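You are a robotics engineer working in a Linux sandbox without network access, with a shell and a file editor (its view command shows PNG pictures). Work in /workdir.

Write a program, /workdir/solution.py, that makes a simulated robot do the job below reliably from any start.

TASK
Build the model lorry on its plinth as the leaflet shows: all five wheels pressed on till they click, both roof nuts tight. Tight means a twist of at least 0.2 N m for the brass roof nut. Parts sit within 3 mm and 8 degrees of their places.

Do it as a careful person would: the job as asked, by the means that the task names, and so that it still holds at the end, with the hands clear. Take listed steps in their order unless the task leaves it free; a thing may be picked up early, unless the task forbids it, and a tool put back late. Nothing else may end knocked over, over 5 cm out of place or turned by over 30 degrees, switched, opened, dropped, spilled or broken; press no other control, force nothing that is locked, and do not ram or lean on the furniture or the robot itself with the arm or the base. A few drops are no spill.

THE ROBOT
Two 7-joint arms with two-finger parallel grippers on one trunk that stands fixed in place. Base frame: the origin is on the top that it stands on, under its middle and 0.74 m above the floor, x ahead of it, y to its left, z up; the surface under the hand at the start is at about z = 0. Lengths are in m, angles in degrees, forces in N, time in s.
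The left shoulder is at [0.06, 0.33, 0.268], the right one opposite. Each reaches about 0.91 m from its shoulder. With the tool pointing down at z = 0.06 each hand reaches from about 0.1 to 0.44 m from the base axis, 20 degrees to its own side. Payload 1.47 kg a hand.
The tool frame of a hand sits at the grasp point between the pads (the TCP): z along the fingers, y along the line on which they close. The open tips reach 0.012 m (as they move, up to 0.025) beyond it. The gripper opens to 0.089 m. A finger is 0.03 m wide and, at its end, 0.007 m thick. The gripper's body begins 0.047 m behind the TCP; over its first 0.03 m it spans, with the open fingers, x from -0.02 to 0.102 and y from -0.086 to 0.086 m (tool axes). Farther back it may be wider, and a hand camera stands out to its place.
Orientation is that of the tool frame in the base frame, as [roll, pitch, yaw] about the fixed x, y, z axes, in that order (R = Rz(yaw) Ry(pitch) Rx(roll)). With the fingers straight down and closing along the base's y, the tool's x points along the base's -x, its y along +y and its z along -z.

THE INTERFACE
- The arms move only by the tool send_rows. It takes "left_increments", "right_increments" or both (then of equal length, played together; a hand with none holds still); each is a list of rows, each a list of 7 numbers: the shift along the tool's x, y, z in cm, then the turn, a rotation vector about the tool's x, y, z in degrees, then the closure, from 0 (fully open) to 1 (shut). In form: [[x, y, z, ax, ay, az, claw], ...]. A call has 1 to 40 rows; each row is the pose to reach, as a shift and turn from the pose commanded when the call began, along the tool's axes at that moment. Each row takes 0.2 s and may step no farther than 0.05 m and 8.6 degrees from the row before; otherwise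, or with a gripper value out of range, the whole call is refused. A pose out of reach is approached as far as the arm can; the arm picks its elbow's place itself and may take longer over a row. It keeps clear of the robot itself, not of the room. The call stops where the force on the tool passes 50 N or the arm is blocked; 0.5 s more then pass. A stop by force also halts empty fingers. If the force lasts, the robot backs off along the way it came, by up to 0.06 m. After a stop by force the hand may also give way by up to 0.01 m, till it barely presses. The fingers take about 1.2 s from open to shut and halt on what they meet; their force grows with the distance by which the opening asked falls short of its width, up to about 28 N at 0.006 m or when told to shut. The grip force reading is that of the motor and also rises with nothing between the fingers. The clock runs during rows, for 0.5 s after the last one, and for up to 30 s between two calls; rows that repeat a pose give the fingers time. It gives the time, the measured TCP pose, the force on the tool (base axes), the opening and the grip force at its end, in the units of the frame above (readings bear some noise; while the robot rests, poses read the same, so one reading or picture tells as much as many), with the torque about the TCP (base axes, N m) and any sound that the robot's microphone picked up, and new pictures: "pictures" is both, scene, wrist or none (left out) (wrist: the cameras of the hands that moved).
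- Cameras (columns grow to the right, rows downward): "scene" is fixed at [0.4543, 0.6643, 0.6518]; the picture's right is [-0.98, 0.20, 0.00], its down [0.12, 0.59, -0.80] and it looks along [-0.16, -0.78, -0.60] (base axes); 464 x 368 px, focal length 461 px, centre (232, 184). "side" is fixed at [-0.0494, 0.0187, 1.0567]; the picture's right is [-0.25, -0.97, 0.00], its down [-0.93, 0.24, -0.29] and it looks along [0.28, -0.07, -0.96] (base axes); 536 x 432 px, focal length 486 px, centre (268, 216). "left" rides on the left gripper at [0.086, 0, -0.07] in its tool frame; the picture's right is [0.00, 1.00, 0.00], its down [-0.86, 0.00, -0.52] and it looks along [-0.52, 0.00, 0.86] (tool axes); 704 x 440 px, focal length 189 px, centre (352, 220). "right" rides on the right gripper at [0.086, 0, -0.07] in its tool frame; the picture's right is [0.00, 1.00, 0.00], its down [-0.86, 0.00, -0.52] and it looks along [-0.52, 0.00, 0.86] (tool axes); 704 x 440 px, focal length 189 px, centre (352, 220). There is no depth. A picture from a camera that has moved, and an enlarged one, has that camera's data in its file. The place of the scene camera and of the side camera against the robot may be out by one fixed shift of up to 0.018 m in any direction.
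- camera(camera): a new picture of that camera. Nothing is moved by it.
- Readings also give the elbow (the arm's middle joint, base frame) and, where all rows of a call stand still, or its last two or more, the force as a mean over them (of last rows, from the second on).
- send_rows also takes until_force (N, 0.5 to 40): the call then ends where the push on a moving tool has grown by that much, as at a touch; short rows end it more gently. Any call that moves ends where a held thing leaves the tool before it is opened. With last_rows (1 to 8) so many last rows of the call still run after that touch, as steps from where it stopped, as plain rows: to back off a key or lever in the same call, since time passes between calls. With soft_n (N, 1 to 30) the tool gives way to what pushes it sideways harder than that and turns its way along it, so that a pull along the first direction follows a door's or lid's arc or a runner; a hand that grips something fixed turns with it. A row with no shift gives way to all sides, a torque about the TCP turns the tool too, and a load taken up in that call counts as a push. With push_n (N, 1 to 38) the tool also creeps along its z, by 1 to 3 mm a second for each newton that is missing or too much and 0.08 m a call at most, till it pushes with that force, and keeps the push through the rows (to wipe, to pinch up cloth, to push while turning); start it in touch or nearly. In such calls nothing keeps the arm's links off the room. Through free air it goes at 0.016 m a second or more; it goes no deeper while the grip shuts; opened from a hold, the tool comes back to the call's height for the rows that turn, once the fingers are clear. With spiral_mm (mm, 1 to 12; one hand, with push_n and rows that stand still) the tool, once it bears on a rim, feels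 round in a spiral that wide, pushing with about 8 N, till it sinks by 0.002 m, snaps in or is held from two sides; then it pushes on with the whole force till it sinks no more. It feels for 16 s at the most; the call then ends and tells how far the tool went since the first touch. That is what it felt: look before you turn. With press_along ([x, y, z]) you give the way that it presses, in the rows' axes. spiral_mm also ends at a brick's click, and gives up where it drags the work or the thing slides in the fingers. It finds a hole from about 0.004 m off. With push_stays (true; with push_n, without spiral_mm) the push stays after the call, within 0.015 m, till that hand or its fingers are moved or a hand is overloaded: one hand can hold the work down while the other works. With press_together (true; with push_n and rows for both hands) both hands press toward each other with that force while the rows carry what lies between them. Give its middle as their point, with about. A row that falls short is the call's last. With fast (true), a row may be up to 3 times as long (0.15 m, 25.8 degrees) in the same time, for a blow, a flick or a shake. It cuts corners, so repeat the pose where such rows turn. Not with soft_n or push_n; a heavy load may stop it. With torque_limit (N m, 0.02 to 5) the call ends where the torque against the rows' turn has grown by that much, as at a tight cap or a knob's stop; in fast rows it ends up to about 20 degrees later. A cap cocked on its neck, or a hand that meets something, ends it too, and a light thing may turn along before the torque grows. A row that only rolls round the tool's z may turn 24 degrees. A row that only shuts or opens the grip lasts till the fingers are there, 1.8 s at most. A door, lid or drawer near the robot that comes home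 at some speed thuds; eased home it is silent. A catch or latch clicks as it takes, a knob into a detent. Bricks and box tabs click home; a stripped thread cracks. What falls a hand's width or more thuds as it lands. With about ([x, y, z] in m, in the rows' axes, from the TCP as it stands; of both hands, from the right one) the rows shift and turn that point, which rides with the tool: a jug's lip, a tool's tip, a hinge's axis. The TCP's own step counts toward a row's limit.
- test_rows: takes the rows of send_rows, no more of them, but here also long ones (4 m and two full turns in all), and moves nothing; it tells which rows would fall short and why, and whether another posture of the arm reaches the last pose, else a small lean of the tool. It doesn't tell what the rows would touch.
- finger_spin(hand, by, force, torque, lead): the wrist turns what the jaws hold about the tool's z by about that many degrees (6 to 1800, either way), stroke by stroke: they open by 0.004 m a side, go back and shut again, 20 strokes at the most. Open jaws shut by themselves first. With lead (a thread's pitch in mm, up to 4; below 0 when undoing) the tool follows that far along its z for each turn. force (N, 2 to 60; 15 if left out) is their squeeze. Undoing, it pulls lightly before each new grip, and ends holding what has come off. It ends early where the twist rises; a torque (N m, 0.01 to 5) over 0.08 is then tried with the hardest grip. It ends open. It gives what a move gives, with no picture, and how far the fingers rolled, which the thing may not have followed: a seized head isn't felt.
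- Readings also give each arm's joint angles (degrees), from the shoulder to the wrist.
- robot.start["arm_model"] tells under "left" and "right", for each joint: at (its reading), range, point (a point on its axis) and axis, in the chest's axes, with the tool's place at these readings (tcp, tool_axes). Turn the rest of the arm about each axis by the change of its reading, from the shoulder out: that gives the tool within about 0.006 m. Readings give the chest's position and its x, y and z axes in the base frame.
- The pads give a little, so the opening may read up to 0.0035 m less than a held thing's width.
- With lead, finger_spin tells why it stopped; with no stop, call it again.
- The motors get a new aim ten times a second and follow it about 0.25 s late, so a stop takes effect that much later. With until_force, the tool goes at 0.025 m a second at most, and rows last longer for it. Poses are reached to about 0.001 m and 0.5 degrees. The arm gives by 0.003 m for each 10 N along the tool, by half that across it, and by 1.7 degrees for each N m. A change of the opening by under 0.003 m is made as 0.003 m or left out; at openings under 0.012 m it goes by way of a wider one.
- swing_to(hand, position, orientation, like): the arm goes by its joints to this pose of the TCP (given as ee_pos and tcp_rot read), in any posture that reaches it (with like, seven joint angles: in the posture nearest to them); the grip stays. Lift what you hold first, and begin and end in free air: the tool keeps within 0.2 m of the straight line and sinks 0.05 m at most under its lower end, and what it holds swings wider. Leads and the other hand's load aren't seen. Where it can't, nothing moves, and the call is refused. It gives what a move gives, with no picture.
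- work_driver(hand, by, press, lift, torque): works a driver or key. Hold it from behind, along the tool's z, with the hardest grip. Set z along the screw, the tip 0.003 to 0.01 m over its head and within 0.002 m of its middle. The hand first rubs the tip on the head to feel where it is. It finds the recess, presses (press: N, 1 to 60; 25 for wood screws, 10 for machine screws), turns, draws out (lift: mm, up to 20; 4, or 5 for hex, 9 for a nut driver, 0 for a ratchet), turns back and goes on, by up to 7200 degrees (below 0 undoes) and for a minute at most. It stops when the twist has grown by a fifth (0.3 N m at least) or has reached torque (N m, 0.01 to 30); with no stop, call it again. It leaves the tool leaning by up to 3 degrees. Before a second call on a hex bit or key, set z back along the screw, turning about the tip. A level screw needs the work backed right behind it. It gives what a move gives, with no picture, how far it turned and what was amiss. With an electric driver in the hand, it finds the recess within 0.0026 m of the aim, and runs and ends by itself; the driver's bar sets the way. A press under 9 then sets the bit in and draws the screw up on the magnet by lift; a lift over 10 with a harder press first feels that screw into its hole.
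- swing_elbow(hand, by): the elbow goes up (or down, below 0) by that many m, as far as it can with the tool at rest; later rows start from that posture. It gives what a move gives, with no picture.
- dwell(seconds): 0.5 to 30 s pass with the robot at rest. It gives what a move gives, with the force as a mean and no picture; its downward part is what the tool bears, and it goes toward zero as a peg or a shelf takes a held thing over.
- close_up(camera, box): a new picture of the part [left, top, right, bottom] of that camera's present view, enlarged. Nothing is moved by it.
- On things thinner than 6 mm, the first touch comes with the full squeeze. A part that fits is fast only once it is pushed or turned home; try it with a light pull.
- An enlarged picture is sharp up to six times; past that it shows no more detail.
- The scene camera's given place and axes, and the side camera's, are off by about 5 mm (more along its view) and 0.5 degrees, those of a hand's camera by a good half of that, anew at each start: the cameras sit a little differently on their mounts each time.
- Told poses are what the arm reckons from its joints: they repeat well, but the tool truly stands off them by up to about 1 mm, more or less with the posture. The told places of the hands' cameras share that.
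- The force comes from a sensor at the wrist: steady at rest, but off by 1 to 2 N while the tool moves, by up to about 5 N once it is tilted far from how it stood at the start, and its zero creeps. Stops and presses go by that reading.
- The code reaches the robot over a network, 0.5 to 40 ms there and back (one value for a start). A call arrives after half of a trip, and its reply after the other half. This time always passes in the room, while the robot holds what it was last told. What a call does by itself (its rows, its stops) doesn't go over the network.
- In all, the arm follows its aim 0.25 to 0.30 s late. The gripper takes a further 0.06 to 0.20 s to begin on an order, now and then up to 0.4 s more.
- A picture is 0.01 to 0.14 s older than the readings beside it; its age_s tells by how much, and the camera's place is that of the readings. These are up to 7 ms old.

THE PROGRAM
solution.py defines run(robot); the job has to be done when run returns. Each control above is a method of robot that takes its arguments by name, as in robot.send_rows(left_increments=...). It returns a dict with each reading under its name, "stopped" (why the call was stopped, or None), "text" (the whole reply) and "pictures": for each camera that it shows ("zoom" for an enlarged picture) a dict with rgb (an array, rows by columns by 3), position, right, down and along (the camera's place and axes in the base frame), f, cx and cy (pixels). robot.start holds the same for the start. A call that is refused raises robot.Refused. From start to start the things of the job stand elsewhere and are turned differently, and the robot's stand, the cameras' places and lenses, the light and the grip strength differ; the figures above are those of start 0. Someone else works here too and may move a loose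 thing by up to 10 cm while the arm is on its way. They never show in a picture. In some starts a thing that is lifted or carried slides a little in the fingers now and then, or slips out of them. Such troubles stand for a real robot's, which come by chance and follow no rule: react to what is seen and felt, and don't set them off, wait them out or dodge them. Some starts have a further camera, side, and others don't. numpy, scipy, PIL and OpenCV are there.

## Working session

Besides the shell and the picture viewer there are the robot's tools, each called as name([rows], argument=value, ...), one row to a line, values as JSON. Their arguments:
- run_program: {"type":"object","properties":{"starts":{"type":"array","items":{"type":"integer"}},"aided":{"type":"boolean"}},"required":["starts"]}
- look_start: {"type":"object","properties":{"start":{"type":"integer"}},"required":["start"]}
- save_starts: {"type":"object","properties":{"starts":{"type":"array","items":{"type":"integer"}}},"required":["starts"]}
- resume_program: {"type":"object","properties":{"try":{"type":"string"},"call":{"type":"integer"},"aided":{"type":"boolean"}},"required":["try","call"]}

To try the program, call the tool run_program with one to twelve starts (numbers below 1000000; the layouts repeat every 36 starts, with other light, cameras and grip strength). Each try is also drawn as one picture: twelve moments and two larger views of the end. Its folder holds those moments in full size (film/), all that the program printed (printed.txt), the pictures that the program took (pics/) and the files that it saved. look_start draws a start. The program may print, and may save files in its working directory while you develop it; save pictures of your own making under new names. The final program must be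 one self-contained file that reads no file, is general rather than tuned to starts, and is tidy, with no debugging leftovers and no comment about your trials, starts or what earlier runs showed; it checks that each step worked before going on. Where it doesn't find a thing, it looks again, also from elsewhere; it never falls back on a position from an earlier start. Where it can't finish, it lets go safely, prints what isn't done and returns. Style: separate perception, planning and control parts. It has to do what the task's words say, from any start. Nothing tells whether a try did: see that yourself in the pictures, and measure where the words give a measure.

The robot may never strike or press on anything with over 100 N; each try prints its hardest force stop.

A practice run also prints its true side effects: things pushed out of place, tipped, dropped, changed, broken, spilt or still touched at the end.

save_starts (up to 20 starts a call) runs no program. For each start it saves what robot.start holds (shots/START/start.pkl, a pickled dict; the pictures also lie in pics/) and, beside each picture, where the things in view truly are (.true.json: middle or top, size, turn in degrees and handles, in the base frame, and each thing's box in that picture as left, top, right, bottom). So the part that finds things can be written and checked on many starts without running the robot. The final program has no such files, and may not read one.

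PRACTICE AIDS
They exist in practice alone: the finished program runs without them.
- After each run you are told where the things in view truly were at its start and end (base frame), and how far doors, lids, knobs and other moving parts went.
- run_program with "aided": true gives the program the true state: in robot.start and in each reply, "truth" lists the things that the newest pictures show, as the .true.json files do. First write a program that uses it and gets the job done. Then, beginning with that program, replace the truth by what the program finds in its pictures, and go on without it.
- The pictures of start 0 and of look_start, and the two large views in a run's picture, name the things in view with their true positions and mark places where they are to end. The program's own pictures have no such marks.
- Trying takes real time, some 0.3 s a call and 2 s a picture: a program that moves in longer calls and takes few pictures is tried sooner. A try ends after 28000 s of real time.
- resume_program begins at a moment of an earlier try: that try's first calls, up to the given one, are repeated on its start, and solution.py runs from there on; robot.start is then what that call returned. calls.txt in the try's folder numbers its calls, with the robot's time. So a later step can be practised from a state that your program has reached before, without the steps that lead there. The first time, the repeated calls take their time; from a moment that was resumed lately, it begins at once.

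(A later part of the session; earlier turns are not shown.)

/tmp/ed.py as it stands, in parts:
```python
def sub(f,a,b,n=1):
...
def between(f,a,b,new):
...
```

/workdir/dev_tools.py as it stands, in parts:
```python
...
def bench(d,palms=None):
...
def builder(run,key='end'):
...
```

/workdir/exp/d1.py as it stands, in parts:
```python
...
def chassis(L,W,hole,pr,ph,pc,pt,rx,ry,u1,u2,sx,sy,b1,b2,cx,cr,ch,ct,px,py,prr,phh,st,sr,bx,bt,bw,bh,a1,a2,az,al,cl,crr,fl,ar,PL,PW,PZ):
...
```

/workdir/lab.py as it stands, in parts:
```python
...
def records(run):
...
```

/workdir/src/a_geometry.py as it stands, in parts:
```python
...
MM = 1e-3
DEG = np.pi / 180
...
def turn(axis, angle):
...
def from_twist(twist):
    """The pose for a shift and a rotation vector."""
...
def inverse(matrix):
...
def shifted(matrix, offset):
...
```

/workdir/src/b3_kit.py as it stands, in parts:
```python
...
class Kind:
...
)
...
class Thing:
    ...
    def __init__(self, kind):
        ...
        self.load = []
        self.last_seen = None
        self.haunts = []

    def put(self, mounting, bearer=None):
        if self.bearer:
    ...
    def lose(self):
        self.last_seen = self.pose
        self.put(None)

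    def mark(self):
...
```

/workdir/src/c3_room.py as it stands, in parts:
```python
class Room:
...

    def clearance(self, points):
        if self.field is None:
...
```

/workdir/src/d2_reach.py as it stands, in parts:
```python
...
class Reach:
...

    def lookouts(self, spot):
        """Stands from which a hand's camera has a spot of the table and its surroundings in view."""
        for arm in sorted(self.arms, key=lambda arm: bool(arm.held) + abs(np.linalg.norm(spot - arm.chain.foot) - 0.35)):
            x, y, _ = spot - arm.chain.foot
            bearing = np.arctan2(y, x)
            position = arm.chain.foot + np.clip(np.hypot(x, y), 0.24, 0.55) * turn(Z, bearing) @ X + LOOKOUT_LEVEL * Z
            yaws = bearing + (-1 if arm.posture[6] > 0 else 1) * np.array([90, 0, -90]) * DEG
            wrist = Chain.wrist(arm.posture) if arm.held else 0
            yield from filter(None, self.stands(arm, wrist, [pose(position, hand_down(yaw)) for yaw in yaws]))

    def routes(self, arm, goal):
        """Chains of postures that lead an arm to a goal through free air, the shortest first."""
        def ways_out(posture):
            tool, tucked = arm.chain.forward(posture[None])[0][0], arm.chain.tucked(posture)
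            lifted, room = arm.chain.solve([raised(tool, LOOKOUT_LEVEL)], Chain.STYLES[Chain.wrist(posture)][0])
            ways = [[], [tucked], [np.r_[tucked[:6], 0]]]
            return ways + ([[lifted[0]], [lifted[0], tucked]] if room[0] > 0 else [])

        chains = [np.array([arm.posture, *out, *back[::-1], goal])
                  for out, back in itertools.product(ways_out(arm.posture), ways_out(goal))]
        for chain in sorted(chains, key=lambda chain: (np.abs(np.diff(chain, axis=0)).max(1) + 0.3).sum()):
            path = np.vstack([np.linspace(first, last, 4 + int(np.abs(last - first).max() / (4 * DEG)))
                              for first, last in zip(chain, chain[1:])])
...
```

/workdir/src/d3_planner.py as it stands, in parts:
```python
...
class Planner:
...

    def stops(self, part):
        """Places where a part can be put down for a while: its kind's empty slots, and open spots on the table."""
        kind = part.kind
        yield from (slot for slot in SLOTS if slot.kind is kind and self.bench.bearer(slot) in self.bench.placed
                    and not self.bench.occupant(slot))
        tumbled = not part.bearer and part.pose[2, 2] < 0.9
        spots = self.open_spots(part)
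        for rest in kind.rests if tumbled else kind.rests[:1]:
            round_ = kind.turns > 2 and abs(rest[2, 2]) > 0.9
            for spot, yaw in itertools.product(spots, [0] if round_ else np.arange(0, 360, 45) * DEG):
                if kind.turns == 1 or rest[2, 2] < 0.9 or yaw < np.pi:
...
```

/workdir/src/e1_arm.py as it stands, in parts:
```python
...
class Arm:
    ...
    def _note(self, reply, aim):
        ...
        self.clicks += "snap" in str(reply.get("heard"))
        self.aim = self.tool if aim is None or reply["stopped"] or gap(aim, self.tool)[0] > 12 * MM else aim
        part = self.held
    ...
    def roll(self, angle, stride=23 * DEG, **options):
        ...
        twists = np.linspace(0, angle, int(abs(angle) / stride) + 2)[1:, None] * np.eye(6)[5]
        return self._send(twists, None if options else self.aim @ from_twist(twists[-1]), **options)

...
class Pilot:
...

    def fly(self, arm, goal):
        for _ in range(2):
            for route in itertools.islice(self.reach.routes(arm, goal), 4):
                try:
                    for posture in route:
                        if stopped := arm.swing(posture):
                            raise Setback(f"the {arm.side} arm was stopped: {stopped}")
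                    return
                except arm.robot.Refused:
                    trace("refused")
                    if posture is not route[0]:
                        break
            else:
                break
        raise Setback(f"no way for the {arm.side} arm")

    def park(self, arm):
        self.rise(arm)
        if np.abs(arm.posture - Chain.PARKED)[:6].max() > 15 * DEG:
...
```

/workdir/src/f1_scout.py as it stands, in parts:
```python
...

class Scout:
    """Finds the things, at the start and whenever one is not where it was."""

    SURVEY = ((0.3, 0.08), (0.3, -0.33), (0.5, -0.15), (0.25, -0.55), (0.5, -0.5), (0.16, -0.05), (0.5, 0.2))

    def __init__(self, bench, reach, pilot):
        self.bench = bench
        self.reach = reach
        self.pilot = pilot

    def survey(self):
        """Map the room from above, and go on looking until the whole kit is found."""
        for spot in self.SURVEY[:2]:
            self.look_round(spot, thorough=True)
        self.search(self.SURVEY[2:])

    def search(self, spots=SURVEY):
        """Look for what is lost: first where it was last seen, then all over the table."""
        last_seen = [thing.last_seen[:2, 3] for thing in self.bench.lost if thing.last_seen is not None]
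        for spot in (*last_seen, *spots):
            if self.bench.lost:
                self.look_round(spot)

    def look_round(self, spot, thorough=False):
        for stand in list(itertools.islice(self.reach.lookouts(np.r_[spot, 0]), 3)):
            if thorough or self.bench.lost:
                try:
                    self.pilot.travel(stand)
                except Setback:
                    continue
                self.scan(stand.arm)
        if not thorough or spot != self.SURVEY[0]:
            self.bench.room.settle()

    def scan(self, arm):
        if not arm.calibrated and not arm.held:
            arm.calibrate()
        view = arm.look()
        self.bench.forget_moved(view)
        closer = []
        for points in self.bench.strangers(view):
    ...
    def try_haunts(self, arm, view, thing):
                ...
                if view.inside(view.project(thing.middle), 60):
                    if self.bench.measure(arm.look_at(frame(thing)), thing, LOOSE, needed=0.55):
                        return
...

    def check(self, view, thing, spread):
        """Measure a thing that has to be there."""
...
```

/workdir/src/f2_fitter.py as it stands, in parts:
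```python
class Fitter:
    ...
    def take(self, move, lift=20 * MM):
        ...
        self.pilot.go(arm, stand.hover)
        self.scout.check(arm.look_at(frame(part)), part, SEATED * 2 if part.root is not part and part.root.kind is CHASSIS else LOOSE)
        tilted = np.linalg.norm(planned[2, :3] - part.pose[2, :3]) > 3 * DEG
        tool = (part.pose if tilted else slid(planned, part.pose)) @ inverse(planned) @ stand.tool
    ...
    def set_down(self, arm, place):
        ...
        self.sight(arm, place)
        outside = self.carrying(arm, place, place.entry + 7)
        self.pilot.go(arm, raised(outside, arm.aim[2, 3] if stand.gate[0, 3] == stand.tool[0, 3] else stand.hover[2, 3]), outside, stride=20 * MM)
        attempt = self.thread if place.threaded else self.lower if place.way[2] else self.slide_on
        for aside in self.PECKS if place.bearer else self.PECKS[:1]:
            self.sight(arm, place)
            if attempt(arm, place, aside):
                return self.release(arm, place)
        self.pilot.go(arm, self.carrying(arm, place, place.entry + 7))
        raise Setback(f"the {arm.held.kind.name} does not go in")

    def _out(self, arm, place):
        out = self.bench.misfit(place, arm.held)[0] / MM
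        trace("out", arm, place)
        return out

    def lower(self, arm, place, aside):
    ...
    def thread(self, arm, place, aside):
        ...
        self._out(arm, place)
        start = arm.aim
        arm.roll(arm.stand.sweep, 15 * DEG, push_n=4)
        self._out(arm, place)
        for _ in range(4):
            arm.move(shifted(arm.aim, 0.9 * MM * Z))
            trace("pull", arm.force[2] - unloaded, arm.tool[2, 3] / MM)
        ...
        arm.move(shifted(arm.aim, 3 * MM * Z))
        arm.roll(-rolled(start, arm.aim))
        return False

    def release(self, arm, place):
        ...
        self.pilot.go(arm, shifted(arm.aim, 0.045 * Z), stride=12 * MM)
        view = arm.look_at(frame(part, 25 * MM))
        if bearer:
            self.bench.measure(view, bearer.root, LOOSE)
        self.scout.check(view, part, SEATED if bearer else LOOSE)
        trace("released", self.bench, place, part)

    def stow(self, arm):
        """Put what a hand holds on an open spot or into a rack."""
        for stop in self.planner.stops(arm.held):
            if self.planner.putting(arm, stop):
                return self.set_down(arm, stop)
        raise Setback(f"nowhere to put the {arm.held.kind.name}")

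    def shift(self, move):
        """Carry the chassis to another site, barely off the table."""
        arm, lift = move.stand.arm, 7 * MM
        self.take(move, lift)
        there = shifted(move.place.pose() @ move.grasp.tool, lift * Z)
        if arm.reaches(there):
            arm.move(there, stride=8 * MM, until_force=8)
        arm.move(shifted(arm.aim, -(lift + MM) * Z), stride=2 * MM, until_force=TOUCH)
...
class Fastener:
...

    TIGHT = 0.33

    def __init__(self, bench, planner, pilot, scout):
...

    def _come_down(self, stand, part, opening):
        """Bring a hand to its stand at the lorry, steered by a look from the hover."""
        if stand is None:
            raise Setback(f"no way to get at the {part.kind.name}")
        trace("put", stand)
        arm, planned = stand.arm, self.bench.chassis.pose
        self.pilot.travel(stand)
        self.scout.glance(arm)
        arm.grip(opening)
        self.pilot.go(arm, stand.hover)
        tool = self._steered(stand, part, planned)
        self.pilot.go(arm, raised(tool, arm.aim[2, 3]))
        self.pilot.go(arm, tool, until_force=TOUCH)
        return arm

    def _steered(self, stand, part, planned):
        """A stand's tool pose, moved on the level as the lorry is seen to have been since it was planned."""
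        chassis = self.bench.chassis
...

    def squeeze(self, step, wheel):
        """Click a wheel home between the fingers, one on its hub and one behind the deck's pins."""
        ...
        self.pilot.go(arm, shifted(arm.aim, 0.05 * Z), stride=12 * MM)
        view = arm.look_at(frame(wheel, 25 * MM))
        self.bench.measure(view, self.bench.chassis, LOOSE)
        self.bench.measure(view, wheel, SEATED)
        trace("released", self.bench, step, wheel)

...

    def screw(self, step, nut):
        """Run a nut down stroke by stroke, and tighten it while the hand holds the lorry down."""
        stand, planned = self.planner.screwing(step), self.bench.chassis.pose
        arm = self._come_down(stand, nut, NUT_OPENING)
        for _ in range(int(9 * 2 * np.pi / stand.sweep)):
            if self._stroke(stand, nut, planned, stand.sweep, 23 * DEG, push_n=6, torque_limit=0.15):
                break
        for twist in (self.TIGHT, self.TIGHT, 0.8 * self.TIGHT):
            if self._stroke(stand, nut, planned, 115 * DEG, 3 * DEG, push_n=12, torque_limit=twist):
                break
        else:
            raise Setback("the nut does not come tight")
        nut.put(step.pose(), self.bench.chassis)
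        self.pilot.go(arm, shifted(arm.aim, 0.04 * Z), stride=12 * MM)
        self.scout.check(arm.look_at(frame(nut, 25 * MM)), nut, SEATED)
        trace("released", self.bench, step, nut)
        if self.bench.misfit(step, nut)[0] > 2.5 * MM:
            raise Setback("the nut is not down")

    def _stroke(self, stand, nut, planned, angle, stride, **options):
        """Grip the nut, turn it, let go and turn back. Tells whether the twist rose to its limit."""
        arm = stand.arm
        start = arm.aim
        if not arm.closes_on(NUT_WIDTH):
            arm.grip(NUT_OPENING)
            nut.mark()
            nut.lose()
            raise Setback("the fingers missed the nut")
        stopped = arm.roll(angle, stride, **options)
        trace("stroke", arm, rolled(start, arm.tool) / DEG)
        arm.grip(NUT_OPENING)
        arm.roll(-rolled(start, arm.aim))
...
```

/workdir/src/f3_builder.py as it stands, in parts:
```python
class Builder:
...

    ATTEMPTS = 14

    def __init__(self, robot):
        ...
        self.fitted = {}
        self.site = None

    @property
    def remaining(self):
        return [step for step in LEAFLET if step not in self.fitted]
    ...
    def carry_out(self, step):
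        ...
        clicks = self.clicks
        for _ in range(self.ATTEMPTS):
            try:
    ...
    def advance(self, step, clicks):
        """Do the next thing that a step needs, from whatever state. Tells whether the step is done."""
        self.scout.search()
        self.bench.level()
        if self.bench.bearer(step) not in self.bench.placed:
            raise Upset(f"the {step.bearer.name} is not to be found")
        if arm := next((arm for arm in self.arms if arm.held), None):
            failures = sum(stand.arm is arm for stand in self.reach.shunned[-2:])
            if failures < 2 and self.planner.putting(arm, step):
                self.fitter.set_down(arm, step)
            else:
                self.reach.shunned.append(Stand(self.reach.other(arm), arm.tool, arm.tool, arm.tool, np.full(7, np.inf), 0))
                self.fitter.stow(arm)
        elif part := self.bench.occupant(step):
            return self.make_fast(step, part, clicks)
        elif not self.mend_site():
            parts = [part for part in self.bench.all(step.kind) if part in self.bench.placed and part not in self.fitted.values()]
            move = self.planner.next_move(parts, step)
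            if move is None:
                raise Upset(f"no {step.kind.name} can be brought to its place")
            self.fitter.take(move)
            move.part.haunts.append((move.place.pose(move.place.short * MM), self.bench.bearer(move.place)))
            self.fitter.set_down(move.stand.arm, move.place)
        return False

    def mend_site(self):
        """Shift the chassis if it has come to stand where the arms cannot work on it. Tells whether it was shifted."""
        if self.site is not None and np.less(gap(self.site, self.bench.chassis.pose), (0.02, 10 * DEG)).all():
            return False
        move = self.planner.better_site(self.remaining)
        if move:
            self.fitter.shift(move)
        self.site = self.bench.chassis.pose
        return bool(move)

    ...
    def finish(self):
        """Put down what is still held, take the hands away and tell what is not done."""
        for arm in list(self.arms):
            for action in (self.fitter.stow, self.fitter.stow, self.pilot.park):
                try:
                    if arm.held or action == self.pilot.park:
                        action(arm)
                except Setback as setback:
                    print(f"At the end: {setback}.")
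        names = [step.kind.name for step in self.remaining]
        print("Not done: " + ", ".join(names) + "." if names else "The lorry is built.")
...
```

resume_program(try="031_start17", call=136)

```text
start 17: the program ran to its end; ended at 337 s after 121 calls; force stops 0; side effects: lorry nut1 is still touched; picture: runs/032_start17/film.png
truly, at the start (base frame, m): lorry chassis middle [0.385, -0.077, 0.067], turned -94.0 degrees; small clockwork unit middle [0.214, -0.066, 0.019], turned 54.0 degrees; teal bonnet middle [0.496, -0.012, 0.016], turned -105.0 degrees; brass radiator middle [0.079, 0.057, 0.021], turned -73.0 degrees; red cab seat middle [0.279, 0.028, 0.02], turned 17.0 degrees; cream cab roof middle [0.456, 0.12, 0.005], turned 105.0 degrees; wooden load bed middle [0.101, -0.111, 0.025], turned 96.0 degrees; teal sideboard middle [0.259, -0.317, 0.024], turned -86.0 degrees; teal sideboard middle [0.295, -0.315, 0.024], turned -86.0 degrees; cream tailboard middle [0.331, -0.312, 0.024], turned -86.0 degrees; lorry wheel middle [0.253, 0.268, 0.026], turned -99.0 degrees; lorry wheel middle [0.241, 0.193, 0.026], turned -99.0 degrees; lorry wheel middle [0.298, 0.262, 0.026], turned -99.0 degrees; lorry wheel middle [0.287, 0.186, 0.026], turned -99.0 degrees; steering wheel middle [0.492, -0.165, 0.005], turned -88.0 degrees; brass roof nut middle [0.651, -0.32, 0.007], turned -89.0 degrees
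truly, at the end (base frame, m): lorry chassis middle [0.366, -0.121, 0.067], turned -114.0 degrees; small clockwork unit middle [0.214, -0.066, 0.019], turned 54.0 degrees; teal bonnet middle [0.496, -0.012, 0.016], turned -105.0 degrees; brass radiator middle [0.079, 0.057, 0.021], turned -73.0 degrees; red cab seat middle [0.279, 0.028, 0.02], turned 17.0 degrees; cream cab roof middle [0.378, -0.097, 0.119], turned 156.0 degrees; wooden load bed middle [0.101, -0.111, 0.025], turned 96.0 degrees; teal sideboard middle [0.259, -0.317, 0.024], turned -86.0 degrees; teal sideboard middle [0.295, -0.315, 0.024], turned -86.0 degrees; cream tailboard middle [0.331, -0.312, 0.024], turned -86.0 degrees; lorry wheel middle [0.253, 0.268, 0.026], turned -99.0 degrees; lorry wheel middle [0.241, 0.193, 0.026], turned -99.0 degrees; lorry wheel middle [0.298, 0.262, 0.026], turned -99.0 degrees; lorry wheel middle [0.287, 0.186, 0.026], turned -99.0 degrees; steering wheel middle [0.492, -0.165, 0.005], turned -88.0 degrees; brass roof nut middle [0.651, -0.32, 0.007], turned -89.0 degrees
```

```bash
cd /workdir && grep -v "measure\|identify\|   !" runs/032_start17/log.txt | cut -c1-560 | tail -40
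```

```text
139 slow 0.22 roll 19.4 z 154.80 w 23.90 [-0.7 -0.5  0.3] T -0.090 stopped in row 8 (right hand): the torque grew by the amount asked; the commanded pose is 
144 slow 0.26 roll 23.2 z 154.70 w 24.40 [ 0.1  0.2 -0.1] T -0.110 stopped in row 9 (right hand): the torque grew by the amount asked; the commanded pose is 
149 slow 0.30 roll 27.3 z 155.40 w 24.40 [ 0.3  0.3 -0.1] T -0.050 stopped in row 10 (right hand): the torque grew by the amount asked; the commanded pose is
154 slow 0.35 roll 99.4 z 154.30 w 24.80 [-0.4  0.  -0.2] T 0.160 None
172 BREAKAWAY [-0.24 -0.26 -0.15 -0.16 -0.14 -0.1  -0.08 -0.02 -0.05 -0.02 -0.01 -0.02]
178 fast 0.26 roll 60.3 z 155.30 w 24.40 [ 0.7 -0.7  0. ] T -0.070 stopped in row 5 (right hand): the torque grew by the amount asked; the commanded pose is 
183 fast 0.35 roll 199.9 z 155.20 w 24.80 [ 1.5 -1.1 -0.3] T 0.170 None
188 fast 0.45 roll 130.3 z 156.40 w 0.00 [ 0.4  0.4 -0.1] T 0.010 stopped in row 6 (right hand): the held thing left the tool; the commanded pose is now the
206 BREAKAWAY [0.01 0.   0.   0.   0.01 0.01 0.   0.   0.01 0.01 0.   0.  ]
211 spin roll -0.2 z 154.90 w 0.00 [-0.1  0.   0. ] T 0.000 the jaws are shut, and hold nothing
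211 clock: 288.4 | left_ee_pos: [0.4309, 0.329, 0.8137] | left_tcp_rot: [-110.2, 0.1, -89.9] | left_wrist_force: [-0.3, 0.5, -0.2] | left_mean force: [-0.21, 0.35, -0.09] | left_ft_torque: [-0.03, -0.04, -0.05] | left_grip_width: 0.0499 | left_gripper_force: 0.1 | left_joint angles: [-0.8, -29.8, 0.5, 79.9, 0.3, 60.1, -90.1] | left_elbow: [-0.0401, 0.3281, 0.548] | right_ee_pos: [0.3608, -0.0491, 0.1549] | right_tcp_rot: [179.9, -0.3, -179.6] | right_wrist_force: [-0.1, 0.0, 0.0] | right_mean force: [-0.15, -0.03, 0.0] | right
229 BREAKAWAY [0.   0.   0.   0.01 0.   0.   0.   0.   0.01 0.   0.   0.  ]
235 one .25 roll 115.2 z 154.80 w 0.00 [ 0.  -0.2 -0.1] T 0.010 None
253 BREAKAWAY [0.01 0.   0.01 0.   0.   0.   0.01 0.   0.01 0.01 0.   0.01]
257 END real 593 fitted 1
```

```bash
cd /workdir
grep -n "" runs/030_start0/log.txt | sed -n '95,135p' | cut -c1-190; grep -n "^26[0-3] \|^29[5-9] \|^30[0-9] " runs/030_start0/calls.txt | cut -c1-260 | head -0; sed -n '258,263p;296,303p' runs/030_start0/calls.txt | cut -c1-250
```

```text
95:255     grip 43.6 (43.3) 27.4
96:256   put left lean 0 [65 23  0 90  0 67 83] cost 0.01 ret 0.00 sweep 0
97:261     measure wheel support 0.68 missing 0.000 [-0.1 -0.1 -0.3  0.1 -0.2  0. ] err [-0.7 -0.2  0.5]
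98:261     measure chassis support 0.74 missing 0.000 [ 0.6  0.4  0.6 -0.1 -0.2 -0. ] err [ 0.   0.2 -0.2]
99:262 SETBACK the left hand did not arrive: None
100:269     measure wheel support 0.54 missing 0.000 [-3.   0.2 -0.   0.3 -0.8 -0.6] err [-2.6  0.1  0.8]
101:275     measure wheel support 0.39 missing 0.000 [-0.4  0.4 -0.   0.2 -0.5 -3.8] err [0.1 0.3 0.8]
102:282     measure wheel support 0.44 missing 0.000 [-1.4 -0.4 -0.   0.  -0.1 -0.1] err [-1.  -0.5  0.8]
103:292     measure wheel support 0.00 missing 0.000 [0. 0. 0. 0. 0. 0.] err [ 0.5 -0.1  0.8]
104:297     measure wheel support 0.47 missing 0.031 [-2.4 -0.7  0.   0.1 -0.4  4.1] err [-1.9 -0.9  0.8]
105:300    REFUSED swing_to [ 70. -28.   0. 122.   0.  86.  90.] it found no way there; nothing moved
106:300   refused
107:300    REFUSED swing_to [ 70. -28.   0. 122.   0.  86.  90.] it found no way there; nothing moved
108:300   refused
109:300    REFUSED swing_to [ 70. -28.   0. 122.   0.  86.  90.] it found no way there; nothing moved
110:300   refused
111:301    REFUSED swing_to [ 70. -28.   0. 122.   0.  86.  90.] it found no way there; nothing moved
112:301   refused
113:301   put left lean 0 [   7  -63   40  155   35   83 -162] cost 1.19 ret 0.00 sweep 0
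114:306     measure wheel support 0.16 missing 0.128 [ 0.2 -0.1 -1.5  0.   0.5 -0. ] 
115:306     measure wheel support 0.20 missing 0.008 [-1.4  0.   9.8 -0.7 -8.8  0.2] err [-4.2  0.8 -4.8]
116:306     measure wheel rack support 0.79 missing 0.000 [-0.6 -1.7 -0.3 -0.2 -0.2  0. ] 
117:306 SETBACK the wheel is not as it was in the hand
118:311     measure wheel support 0.44 missing 0.004 [-2.1 -1.1  0.  -0.2  0.6 -0.3] err [-1.6 -1.2  0.2]
119:317     measure wheel support 0.40 missing 0.041 [-0.1 -3.8  0.   0.1 -0.4 -0.1] err [ 0.3 -4.   0.2]
120:322     measure wheel support 0.48 missing 0.000 [-2.9  0.5 -0.   0.3 -0.8 -0.5] err [-2.5  0.4  0.2]
121:329     measure wheel support 0.51 missing 0.000 [-0.4 -3.4  0.1 -0.   0.   0.1] err [ 0.  -3.5  0.3]
122:337     measure wheel support 0.27 missing 0.000 [-0.4  3.  -0.   0.3 -0.8 -0.9] err [-0.   2.8  0.2]
123:347     measure wheel support 0.00 missing 0.000 [0. 0. 0. 0. 0. 0.] err [ 0.4 -0.1  0.2]
124:353     measure wheel support 0.48 missing 0.025 [-2.5 -0.1  0.   0.1 -0.4  3.5] err [-2.1 -0.2  0.2]
125:356    REFUSED swing_to [ 70. -28.   0. 122.   0.  86.  90.] it found no way there; nothing moved
126:356   refused
127:356    REFUSED swing_to [ 70. -28.   0. 122.   0.  86.  90.] it found no way there; nothing moved
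128:356   refused
129:356    REFUSED swing_to [ 70. -28.   0. 122.   0.  86.  90.] it found no way there; nothing moved
130:356   refused
131:357    REFUSED swing_to [ 70. -28.   0. 122.   0.  86.  90.] it found no way there; nothing moved
132:357   refused
133:357   put left lean 0 [65 23  0 90  0 67 83] cost 0.80 ret 0.00 sweep 0
134:362     measure wheel support 0.11 missing 0.240 [ 0.2  0.1 -2.7 -0.1  0.2 -0. ] 
135:362     measure wheel support 0.20 missing 0.009 [ 3.   1.  11.9 -2.7  8.4 -0.1] err [ 5.2  1.2 -3.2]
258 321.4 s swing_to
259 321.4 s test_rows
260 321.4 s camera
261 321.5 s close_up
262 324.2 s send_rows
263 326.0 s send_rows
296 377.2 s camera
297 377.4 s close_up
298 380.4 s swing_to
299 382.8 s swing_to
300 384.6 s swing_to
301 385.5 s swing_to
302 389.1 s swing_to
303 391.4 s swing_to
```

```bash
cd /workdir && cat > exp/t.py <<'EOF'
from lab import *
import dev_tools as D
b=D.builder('030_start0',262); a=b.arms[0]; print(a.side,a.reading['stopped'],(a.posture/DEG).round(),a.tool[:3,3],a.aim[:3,3],a.force, a.stand.tool[:3,3]); print(a.reading['text'][:200])
print(b.bench.chassis.pose[:3,3], heading(b.bench.chassis.pose)/DEG)
for d in records('030_start0'):
    if 255<=d['call']<=310: print(d['call'],d['side'],(d['posture']/DEG).round(),d['tool'][:3,3].round(3))
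EOF
OMP_NUM_THREADS=1 python -m exp.t; cat exp/show.py
```

```text
left None [67. 32.  1. 99. -1. 47. 85.] [ 0.2891 -0.2182  0.081 ] [ 0.2891 -0.2182  0.081 ] [ -4.9 -10.3  21.1] [ 0.3061 -0.2005  0.0605]
clock: 324.2
left_ee_pos: [0.2891, -0.2182, 0.081]
left_tcp_rot: [177.9, -0.3, 17.0]
left_wrist_force: [-4.9, -10.3, 21.1]
left_ft_torque: [-0.02, -0.27, -0.13]
left_grip_width: 0.0432
left_gripper_fo
[ 0.3371 -0.1168  0.0566] -72.23217382664964
260 left [64. 23.  2. 90. -1. 67. 83.] [ 0.306 -0.2    0.21 ]
261 left [64. 23.  2. 90. -1. 67. 83.] [ 0.306 -0.2    0.21 ]
268 right [ 28. -38.  -0. 132.  -0.  86. -90.] [ 0.313 -0.198  0.34 ]
269 right [ 28. -38.  -0. 132.  -0.  86. -90.] [ 0.313 -0.198  0.34 ]
273 right [ 27. -38.   1. 131.   0.  86.  -1.] [ 0.314 -0.198  0.34 ]
274 right [ 27. -38.   1. 131.   0.  86.  -1.] [ 0.314 -0.198  0.34 ]
275 right [ 27. -38.   1. 131.   0.  86.  -1.] [ 0.314 -0.198  0.34 ]
278 left [ 74.  15.   4.  80.  -1.  85. -89.] [ 0.176 -0.208  0.34 ]
279 left [ 74.  15.   4.  80.  -1.  85. -89.] [ 0.176 -0.208  0.34 ]
280 left [ 74.  15.   4.  80.  -1.  85. -89.] [ 0.176 -0.208  0.34 ]
281 left [ 74.  15.   4.  80.  -1.  85. -89.] [ 0.176 -0.208  0.34 ]
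282 left [ 74.  15.   4.  80.  -1.  85. -89.] [ 0.176 -0.208  0.34 ]
287 right [-18.  -1.  -3. 100.  -0.  81. -90.] [ 0.5   -0.5    0.339]
291 right [-18.  -1.  -3. 100.   0.  81.  -0.] [ 0.5   -0.5    0.341]
292 right [-18.  -1.  -3. 100.   0.  81.  -0.] [ 0.5   -0.5    0.341]
296 right [-18.  -1.  -3. 100.   0.  81.  90.] [ 0.5  -0.5   0.34]
297 right [-18.  -1.  -3. 100.   0.  81.  90.] [ 0.5  -0.5   0.34]
305 left [  11.  -60.   38.  155.   32.   80. -159.] [0.19  0.121 0.21 ]
306 left [  11.  -60.   38.  155.   32.   80. -159.] [0.19  0.121 0.21 ]
310 right [ 28. -38.   0. 132.  -0.  86.  90.] [ 0.312 -0.198  0.34 ]
"""show.py run call.. : the pictures of those calls with the state that held AFTER measuring (next view's state) or before (-b)"""
from lab import *
import dev_tools as D
args=[a for a in sys.argv[1:] if not a.startswith('-')]; run=args[0]; calls=[int(a) for a in args[1:]]
V=views(run,lambda d:not calls or d['call'] in calls); ims=[]
for v in V:
    if calls and v.d['call'] not in calls: continue
    im=(255*(bgr(v)/255.)**.75).astype(np.uint8)
    if '-n' not in sys.argv:
        palms=[Thing(Kind('hand',Shape(),'dark')) for _ in range(2)]; b=D.bench(v.d['state'],palms)
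        for t in b.placed:
            b._stage(v,t); overlay(im,v,t.kind.shape,t.pose)
    if '-m' in sys.argv: im[~v.filled]//=3
    cv2.putText(im,str(v.d['call']),(3,14),0,.5,(0,255,255)); ims.append(im)
tile(ims,2 if len(ims)>1 else 1)
```

```bash
cd /workdir && OMP_NUM_THREADS=1 python -m exp.show 030_start0 260 261 268 269
```

```text
(no output)
```

View /workdir/v/m.png

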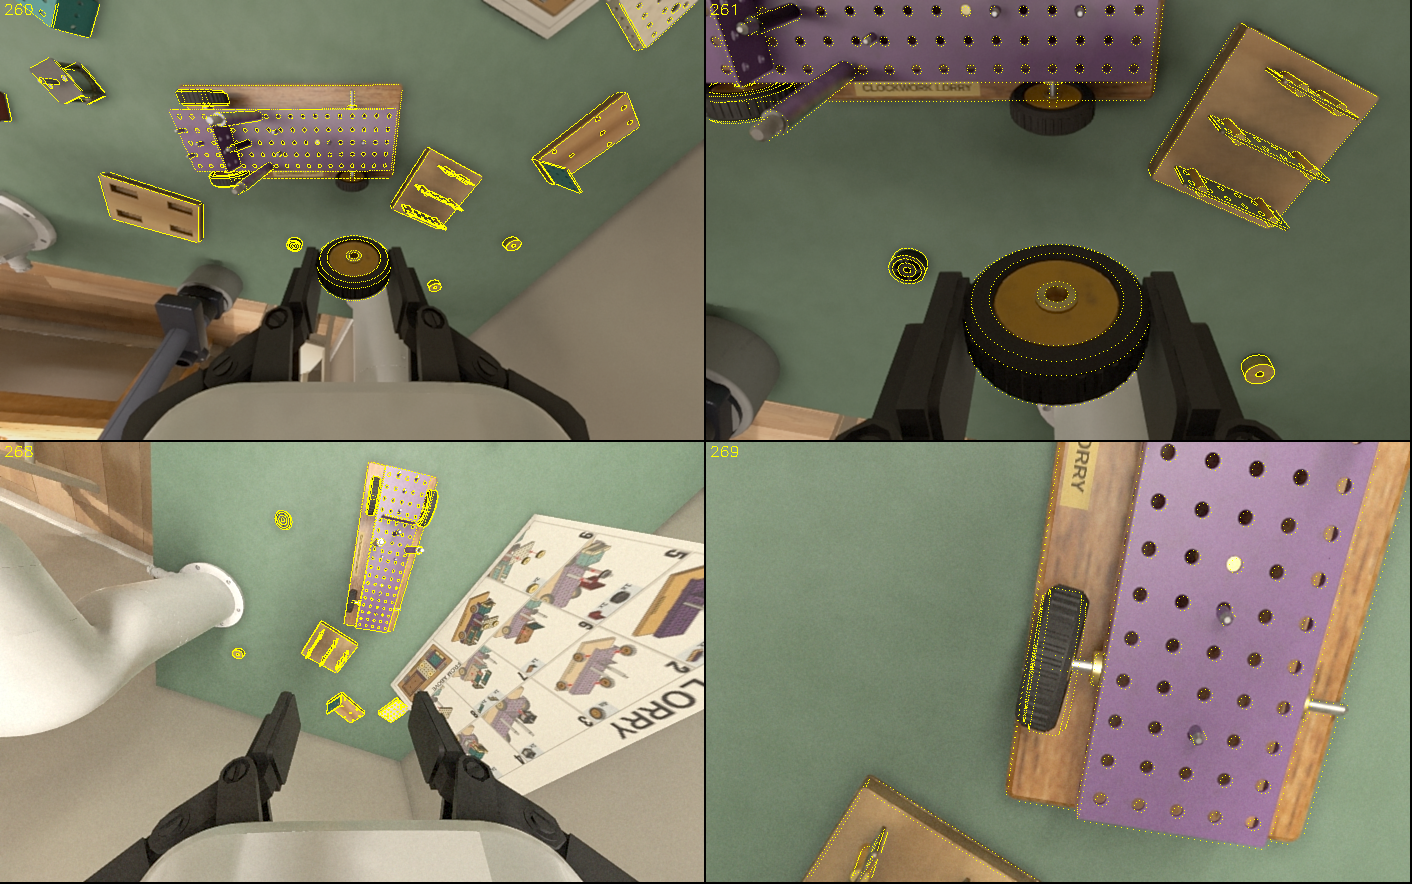

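```bash
cd /workdir && python - <<'EOF'
from ed import *
# ---- Thing: count the searches
sub('b3_kit.py','''        self.last_seen = None
        self.haunts = []
''','''        self.last_seen = None
        self.haunts = []
        self.searches = 0
''')
sub('b3_kit.py','''        self.last_seen = self.pose
        self.put(None)
''','''        self.last_seen, self.searches = self.pose, 0
        self.put(None)
''')
# ---- Room: the way to the nearest obstacle
sub('c3_room.py','''    def clearance(self, points):''','''    def crest(self, point, within):
        """The nearest spot, if any is so near to a point, that is mapped as tall only because it was not seen."""
        spots = self.spots[(self.heights == self.TALLEST) & (self.clearance(self.spots + 0.1 * Z) < 0) & self.top()]
        distances = np.linalg.norm((spots - point)[:, :2], axis=1)
        return spots[distances.argmin()] if distances.min(initial=np.inf) < within else None

    def clearance(self, points):''')
# ---- Reach: lookouts
between('d2_reach.py','    def lookouts(self, spot):','    def routes(self','''    def lookouts(self, spot):
        """Stands from which a hand's camera has a spot of the table and its surroundings in view."""
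        for arm in self._watchers(spot):
            x, y, _ = spot - arm.chain.foot
            bearing = np.arctan2(y, x)
            above = arm.chain.foot + np.clip(np.hypot(x, y), 0.24, 0.55) * turn(Z, bearing) @ X
            yield from self._lookouts(arm, above, bearing + np.array([90, 0, -90]) * DEG * (-1 if arm.posture[6] > 0 else 1))

    def vantages(self, spot, crest):
        """Stands from which a hand's camera looks back at a spot over the crest of something tall."""
        outward = unit((crest - spot) * [1, 1, 0])
        for beyond, arm in itertools.product((0.13, 0.07, 0.0), self._watchers(crest)):
            yield from self._lookouts(arm, crest + beyond * outward, [np.arctan2(outward[1], outward[0])])

    def _watchers(self, spot):
        return sorted(self.arms, key=lambda arm: bool(arm.held) + abs(np.linalg.norm(spot - arm.chain.foot) - 0.35))

    def _lookouts(self, arm, above, yaws):
        tools = [pose(above + LOOKOUT_LEVEL * Z, hand_down(yaw)) for yaw in yaws]
        return filter(None, self.stands(arm, Chain.wrist(arm.posture) if arm.held else 0, tools))

''')
sub('d2_reach.py','''            lifted, room = arm.chain.solve([raised(tool, LOOKOUT_LEVEL)], Chain.STYLES[Chain.wrist(posture)][0])
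''','''            style = posture / DEG, Chain.STYLES[Chain.wrist(posture)][0][1]
            lifted, room = arm.chain.solve([raised(tool, LOOKOUT_LEVEL)], style)
''')
# ---- Pilot.fly
between('e1_arm.py','    def fly(self, arm, goal):','    def park(self','''    def fly(self, arm, goal):
        """Swing an arm to a posture. Where the robot refuses a leg, a route that begins otherwise is sought."""
        refused = []
        for _ in range(6):
            routes = (route for route in self.reach.routes(arm, goal)
                      if not any(np.allclose(leg, route[0], atol=2 * DEG) for leg in refused))
            try:
                for leg in next(routes):
                    if stopped := arm.swing(leg):
                        raise Setback(f"the {arm.side} arm was stopped: {stopped}")
                return
            except arm.robot.Refused:
                refused.append(leg)
            except StopIteration:
                break
        raise Setback(f"no way for the {arm.side} arm")

''')
between('f1_scout.py','class Scout:','    def scan(self','''class Scout:
    """Finds the things, at the start and whenever one is not where it was."""

    FIRST_LOOKS = ((0.3, 0.08), (0.3, -0.33))
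    MORE_LOOKS = ((0.5, -0.15), (0.25, -0.55), (0.5, -0.5), (0.16, -0.05), (0.5, 0.2), *FIRST_LOOKS)

    def __init__(self, bench, reach, pilot):
        self.bench = bench
        self.reach = reach
        self.pilot = pilot
        self.crests = []

    def survey(self):
        """Map the room from above, and go on looking until the whole kit is found."""
        for spot in self.FIRST_LOOKS:
            for stand in list(itertools.islice(self.reach.lookouts(np.r_[spot, 0]), 3)):
                self.look_from(stand)
        self.bench.room.settle()
        self.search()
        self.look_behind(self.bench.standing)

    def search(self, needed=()):
        """Look for what is newly lost, and anew for kinds that are needed: where it was last seen, then all over."""
        sought = [thing for thing in self.bench.lost if not thing.searches or thing.kind in needed]
        last_seen = [thing.last_seen[:2, 3] for thing in sought if thing.last_seen is not None]
        earlier = max((thing.searches for thing in sought), default=0)
        aside = turn(Z, 2.4 * earlier) @ X * (0.07 if earlier else 0)
        for spot in (*last_seen, *self.MORE_LOOKS) if sought else ():
            for stand in list(itertools.islice(self.reach.lookouts(np.r_[spot, 0] + aside), 3)):
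                if any(thing.mounting is None for thing in sought):
                    self.look_from(stand)
                    self.bench.room.settle()
        for thing in sought:
            thing.searches += 1
        self.look_behind([thing for thing in sought if thing in self.bench.standing])

    def look_behind(self, things):
        """Look from beyond whatever stands near to some things: it may lean away and leave the hand room."""
        for thing in things:
            crest = self.bench.room.crest(thing.middle, thing.kind.shape.radius + 0.075)
            if crest is not None and all(np.linalg.norm(crest - other) > 0.1 for other in self.crests):
                self.crests.append(crest)
                if any(map(self.look_from, itertools.islice(self.reach.vantages(thing.middle, crest), 3))):
                    self.bench.room.settle()

    def look_from(self, stand):
        """Scan the table from a stand. Tells whether the hand got there."""
        try:
            self.pilot.travel(stand)
        except Setback:
            return False
        self.scan(stand.arm)
        return True

''')
sub('f1_scout.py','''                    if self.bench.measure(arm.look_at(frame(thing)), thing, LOOSE, needed=0.55):''','''                    if self.bench.measure(arm.look_at(frame(thing)), thing, ASKEW if bearer else LOOSE, needed=0.48):''')

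# ---- Fitter
sub('f2_fitter.py','''        self.scout.check(arm.look_at(frame(part)), part, SEATED * 2 if part.root is not part and part.root.kind is CHASSIS else LOOSE)
''','''        self.scout.inspect(arm, part)
''')
sub('f1_scout.py','''    def check(self, view, thing, spread):''','''    def inspect(self, arm, part, spread=ASKEW):
        """Take a close look at a part that has to be there, and at what it rests on."""
        view = arm.look_at(frame(part, (25 if part.bearer else 8) * MM))
        if part.bearer:
            self.bench.measure(view, part.root, LOOSE)
        self.check(view, part, spread if part.bearer else LOOSE)

    def check(self, view, thing, spread):''')
between('f2_fitter.py','        outside = self.carrying(arm, place, place.entry + 7)\n','    def _out(self','''        outside = self.carrying(arm, place, place.entry + 7)
        self.pilot.go(arm, raised(outside, stand.hover[2, 3]), stride=20 * MM)
        if not place.bearer:
            arm.move(self.carrying(arm, place, -6), until_force=TOUCH)
            return self.release(arm, place)
        self.pilot.go(arm, outside, until_force=TOUCH)
        attempt = self.thread if place.threaded else self.lower if place.way[2] else self.slide_on
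        for aside in self.PECKS:
            self.sight(arm, place)
            if attempt(arm, place, aside):
                return self.release(arm, place)
        self.pilot.go(arm, self.carrying(arm, place, place.entry + 7))
        raise Setback(f"the {arm.held.kind.name} does not go in")

''')
sub('f2_fitter.py','''        start = arm.aim
        arm.roll(arm.stand.sweep, 15 * DEG, push_n=4)
''','''        arm.move(shifted(arm.aim, -1.8 * MM * Z))
        trace("pull", arm.force[2] - unloaded, arm.tool[2, 3] / MM)
        arm.roll(arm.stand.sweep, 15 * DEG)
''')
sub('f2_fitter.py','''        for _ in range(4):
            arm.move(shifted(arm.aim, 0.9 * MM * Z))''','''        for _ in range(5):
            arm.move(shifted(arm.aim, 0.9 * MM * Z))''')
sub('f2_fitter.py','arm.roll(-rolled(start, arm.aim))\n        return False','arm.roll(-arm.stand.sweep)\n        return False')
between('f2_fitter.py','        view = arm.look_at(frame(part, 25 * MM))\n        if bearer:','        trace("released", self.bench, place, part)','''        self.scout.inspect(arm, part, ASKEW if place.short else SEATED)
''')
between('f2_fitter.py','    def stow(self, arm):','    def shift(self','''    def stow(self, arm):
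        """Put what a hand holds on an open spot of the table, to be taken up afresh."""
        for stop in self.planner.table_stops(arm.held, any_way_up=True):
            if self.planner.putting(arm, stop):
                return self.set_down(arm, stop)
        raise Setback(f"nowhere to put the {arm.held.kind.name}")

    def let_go(self, arm):
        """Lower what a hand holds onto whatever is under it, and leave it there."""
        arm.move(pose(arm.aim[:3, 3] * [1, 1, 0], arm.aim[:3, :3]), until_force=TOUCH)
        arm.held.lose()
        arm.grip(opened(arm.grasp.width, TAKING_PLAY))

''')
between('d3_planner.py','    def stops(self, part):','            round_ =','''    def stops(self, part):
        """Places where a part can be put down for a while: its kind's empty slots, and open spots on the table."""
        yield from (slot for slot in SLOTS if slot.kind is part.kind and self.bench.bearer(slot) in self.bench.placed
                    and not self.bench.occupant(slot))
        yield from self.table_stops(part, any_way_up=not part.bearer and part.pose[2, 2] < 0.9)

    def table_stops(self, part, any_way_up):
        kind, spots = part.kind, self.open_spots(part)
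        for rest in kind.rests if any_way_up else kind.rests[:1]:
''')
# ---- Fastener
sub('f2_fitter.py','''    TIGHT = 0.33
''','''    # Twists (N m): the one at which a nut is taken to bear on the roof, and those asked of it in turn to call it tight.
    SNUG = 0.12
    TIGHT = (0.28, 0.25, 0.22)
''')
between('f2_fitter.py','    def _come_down(self','    def squeeze(self','''    def _come_down(self, stand, part, opening):
        """Bring a hand to its stand at the lorry, steered by a look from the hover."""
        if stand is None:
            raise Setback(f"no way to get at the {part.kind.name}")
        trace("put", stand)
        arm, chassis, planned = stand.arm, self.bench.chassis, self.bench.chassis.pose
        self.pilot.travel(stand)
        self.scout.glance(arm)
        arm.grip(opening)
        self.pilot.go(arm, stand.hover)
        self.scout.check(arm.look_at(frame(part, 30 * MM)), chassis, LOOSE)
        tool = slid(stand.tool, chassis.pose @ inverse(planned) @ stand.tool)
        self.pilot.go(arm, raised(tool, arm.aim[2, 3]))
        self.pilot.go(arm, tool, until_force=TOUCH)
        return arm

''')
sub('f2_fitter.py','''        view = arm.look_at(frame(wheel, 25 * MM))
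        self.bench.measure(view, self.bench.chassis, LOOSE)
        self.bench.measure(view, wheel, SEATED)
''','''        self.scout.inspect(arm, wheel, SEATED if arm.clicks > clicks else ASKEW)
''')
between('f2_fitter.py','    def screw(self',None,'''    def screw(self, step, nut):
        """Run a nut down stroke by stroke. The last ones are slow, or the whole lorry would turn."""
        stand = self.planner.screwing(step)
        arm = self._come_down(stand, nut, NUT_OPENING)
        strokes = range(int(9 * 2 * np.pi / stand.sweep))
        if not (any(self._stroke(arm, nut, stand.sweep, 23 * DEG, self.SNUG) for _ in strokes)
                and any(self._stroke(arm, nut, 90 * DEG, 3 * DEG, twist) for twist in self.TIGHT)):
            raise Setback("the nut does not come tight")
        nut.put(step.pose(), self.bench.chassis)
        self.pilot.go(arm, shifted(arm.aim, 0.04 * Z), stride=12 * MM)
        self.scout.inspect(arm, nut, SEATED)
        trace("released", self.bench, step, nut)
        if self.bench.misfit(step, nut)[0] > 2.5 * MM:
            raise Setback("the nut is not down")

    def _stroke(self, arm, nut, angle, stride, twist):
        """Grip the nut, turn it, let go and turn back. Tells whether the twist rose so high."""
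        start = arm.aim
        if not arm.closes_on(NUT_WIDTH):
            arm.grip(NUT_OPENING)
            nut.mark()
            nut.lose()
            raise Setback("the fingers missed the nut")
        stopped = arm.roll(angle, stride, torque_limit=twist)
        trace("stroke", arm, rolled(start, arm.tool) / DEG)
        arm.grip(NUT_OPENING)
        arm.roll(-rolled(start, arm.aim))
        if stopped:
            self.pilot.go(arm, start)
        return "torque" in str(stopped)
''')
sub('e1_arm.py','return self._send(twists, None if options else self.aim @ from_twist(twists[-1]), **options)','return self._send(twists, self.aim @ from_twist(twists[-1]), **options)')
sub('e1_arm.py','''self.aim = self.tool if aim is None or reply["stopped"] or gap''','''self.aim = self.tool if reply["stopped"] or gap''')

# ---- Builder
sub('f3_builder.py','    ATTEMPTS = 14\n','    ACTIONS = 24\n')
sub('f3_builder.py','''        self.site = None

''','''        self.site = None
        self.tries_in_hand = 0

''')
sub('f3_builder.py','range(self.ATTEMPTS)','range(self.ACTIONS)')
between('f3_builder.py','        self.scout.search()\n','    def mend_site','''        self.scout.search()
        self.bench.level()
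        if self.bench.bearer(step) not in self.bench.placed:
            self.scout.search({step.bearer})
        elif arm := next((arm for arm in self.arms if arm.held), None):
            self.get_rid(arm, step)
        elif part := self.bench.occupant(step):
            return self.make_fast(step, part, clicks)
        elif not self.mend_site():
            self.fetch(step)
        return False

    def fetch(self, step):
        parts = [part for part in self.bench.all(step.kind) if part in self.bench.placed and part not in self.fitted.values()]
        move = self.planner.next_move(parts, step)
        if move is None:
            self.scout.search({step.kind, WHEEL_RACK, BOARD_RACK})
            raise Upset(f"no {step.kind.name} can be brought to its place")
        self.tries_in_hand = 0
        self.fitter.take(move)
        move.part.haunts.append((move.place.pose(move.place.short * MM), self.bench.bearer(move.place)))
        self.fitter.set_down(move.stand.arm, move.place)

    def get_rid(self, arm, step):
        """Go on with a part that a setback has left in the hand: to its place, or after two tries to the table."""
        self.tries_in_hand += 1
        if self.tries_in_hand <= 2 and arm.held.kind is step.kind and self.planner.putting(arm, step):
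            self.fitter.set_down(arm, step)
        else:
            self.fitter.stow(arm)

''')
between('f3_builder.py','        for arm in list(self.arms):','        names =','''        for arm in list(self.arms):
            for action in (self.fitter.stow, self.fitter.let_go, self.pilot.park):
                try:
                    if arm.held or action == self.pilot.park:
                        action(arm)
                except Setback as setback:
                    print(f"At the end: {setback}.")
''')
EOF
./mk.sh exp/j0.py; sed -n '/def table_stops/,/def open_spots/p' src/d3_planner.py; cat exp/plan.py | head -30
```

```text
    def table_stops(self, part, any_way_up):
        kind, spots = part.kind, self.open_spots(part)
        for rest in kind.rests if any_way_up else kind.rests[:1]:
            round_ = kind.turns > 2 and abs(rest[2, 2]) > 0.9
            for spot, yaw in itertools.product(spots, [0] if round_ else np.arange(0, 360, 45) * DEG):
                if kind.turns == 1 or rest[2, 2] < 0.9 or yaw < np.pi:
                    where = pose(spot, turn(Z, yaw)) @ shifted(rest, -carry(rest, kind.shape.middle) * [1, 1, 0])
                    yield Place(kind, None, where[:3, 3] / MM, 3, where[:3, :3])

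    def open_spots(self, part, count=4):
from lab import *
import dev_tools as D
def draw(b,tag,S=480):
    px=lambda p:np.c_[(.5-np.atleast_2d(p)[:,1])*S,(.72-np.atleast_2d(p)[:,0])*S]
    im=np.zeros((int(.87*S),int(1.35*S),3),np.uint8); r,c=np.indices(im.shape[:2]); P=np.stack([.72-r/S,.5-c/S,np.zeros(r.shape)],-1)
    for z,v in ((.02,60),(.1,110),(.2,160),(.32,220)): im[b.bench.room.clearance(P+z*Z)<0]=v
    for f,rad in zip(FEET,(.05,.063,.063)):
        cv2.circle(im,tuple(px(f)[0].astype(int)),int(rad*S),(255,255,255),-1); cv2.circle(im,tuple(px(f)[0].astype(int)),int((.15 if rad>.05 else .08)*S),(0,0,200),1)
    for t in b.bench.placed:
        h=cv2.convexHull(px(carry(t.pose,t.kind.shape.corners)).astype(np.int32)); cv2.polylines(im,[h],True,(0,255,0),1)
        if not t.bearer: cv2.putText(im,t.kind.name[:4],tuple(px(t.middle)[0].astype(int)+[-12,-8]),0,.4,(0,255,255))
    q=px(carry(b.bench.chassis.pose,[[0,0,0],[-.12,0,0]])).astype(int); cv2.arrowedLine(im,tuple(q[0]),tuple(q[1]),(255,0,255))
    cv2.putText(im,tag,(3,14),0,.5,(0,0,255)); return im
if __name__=='__main__': tile([draw(D.from_truth(int(a)) if a.isdigit() else D.builder(a),a) for a in sys.argv[1:]],3)
```

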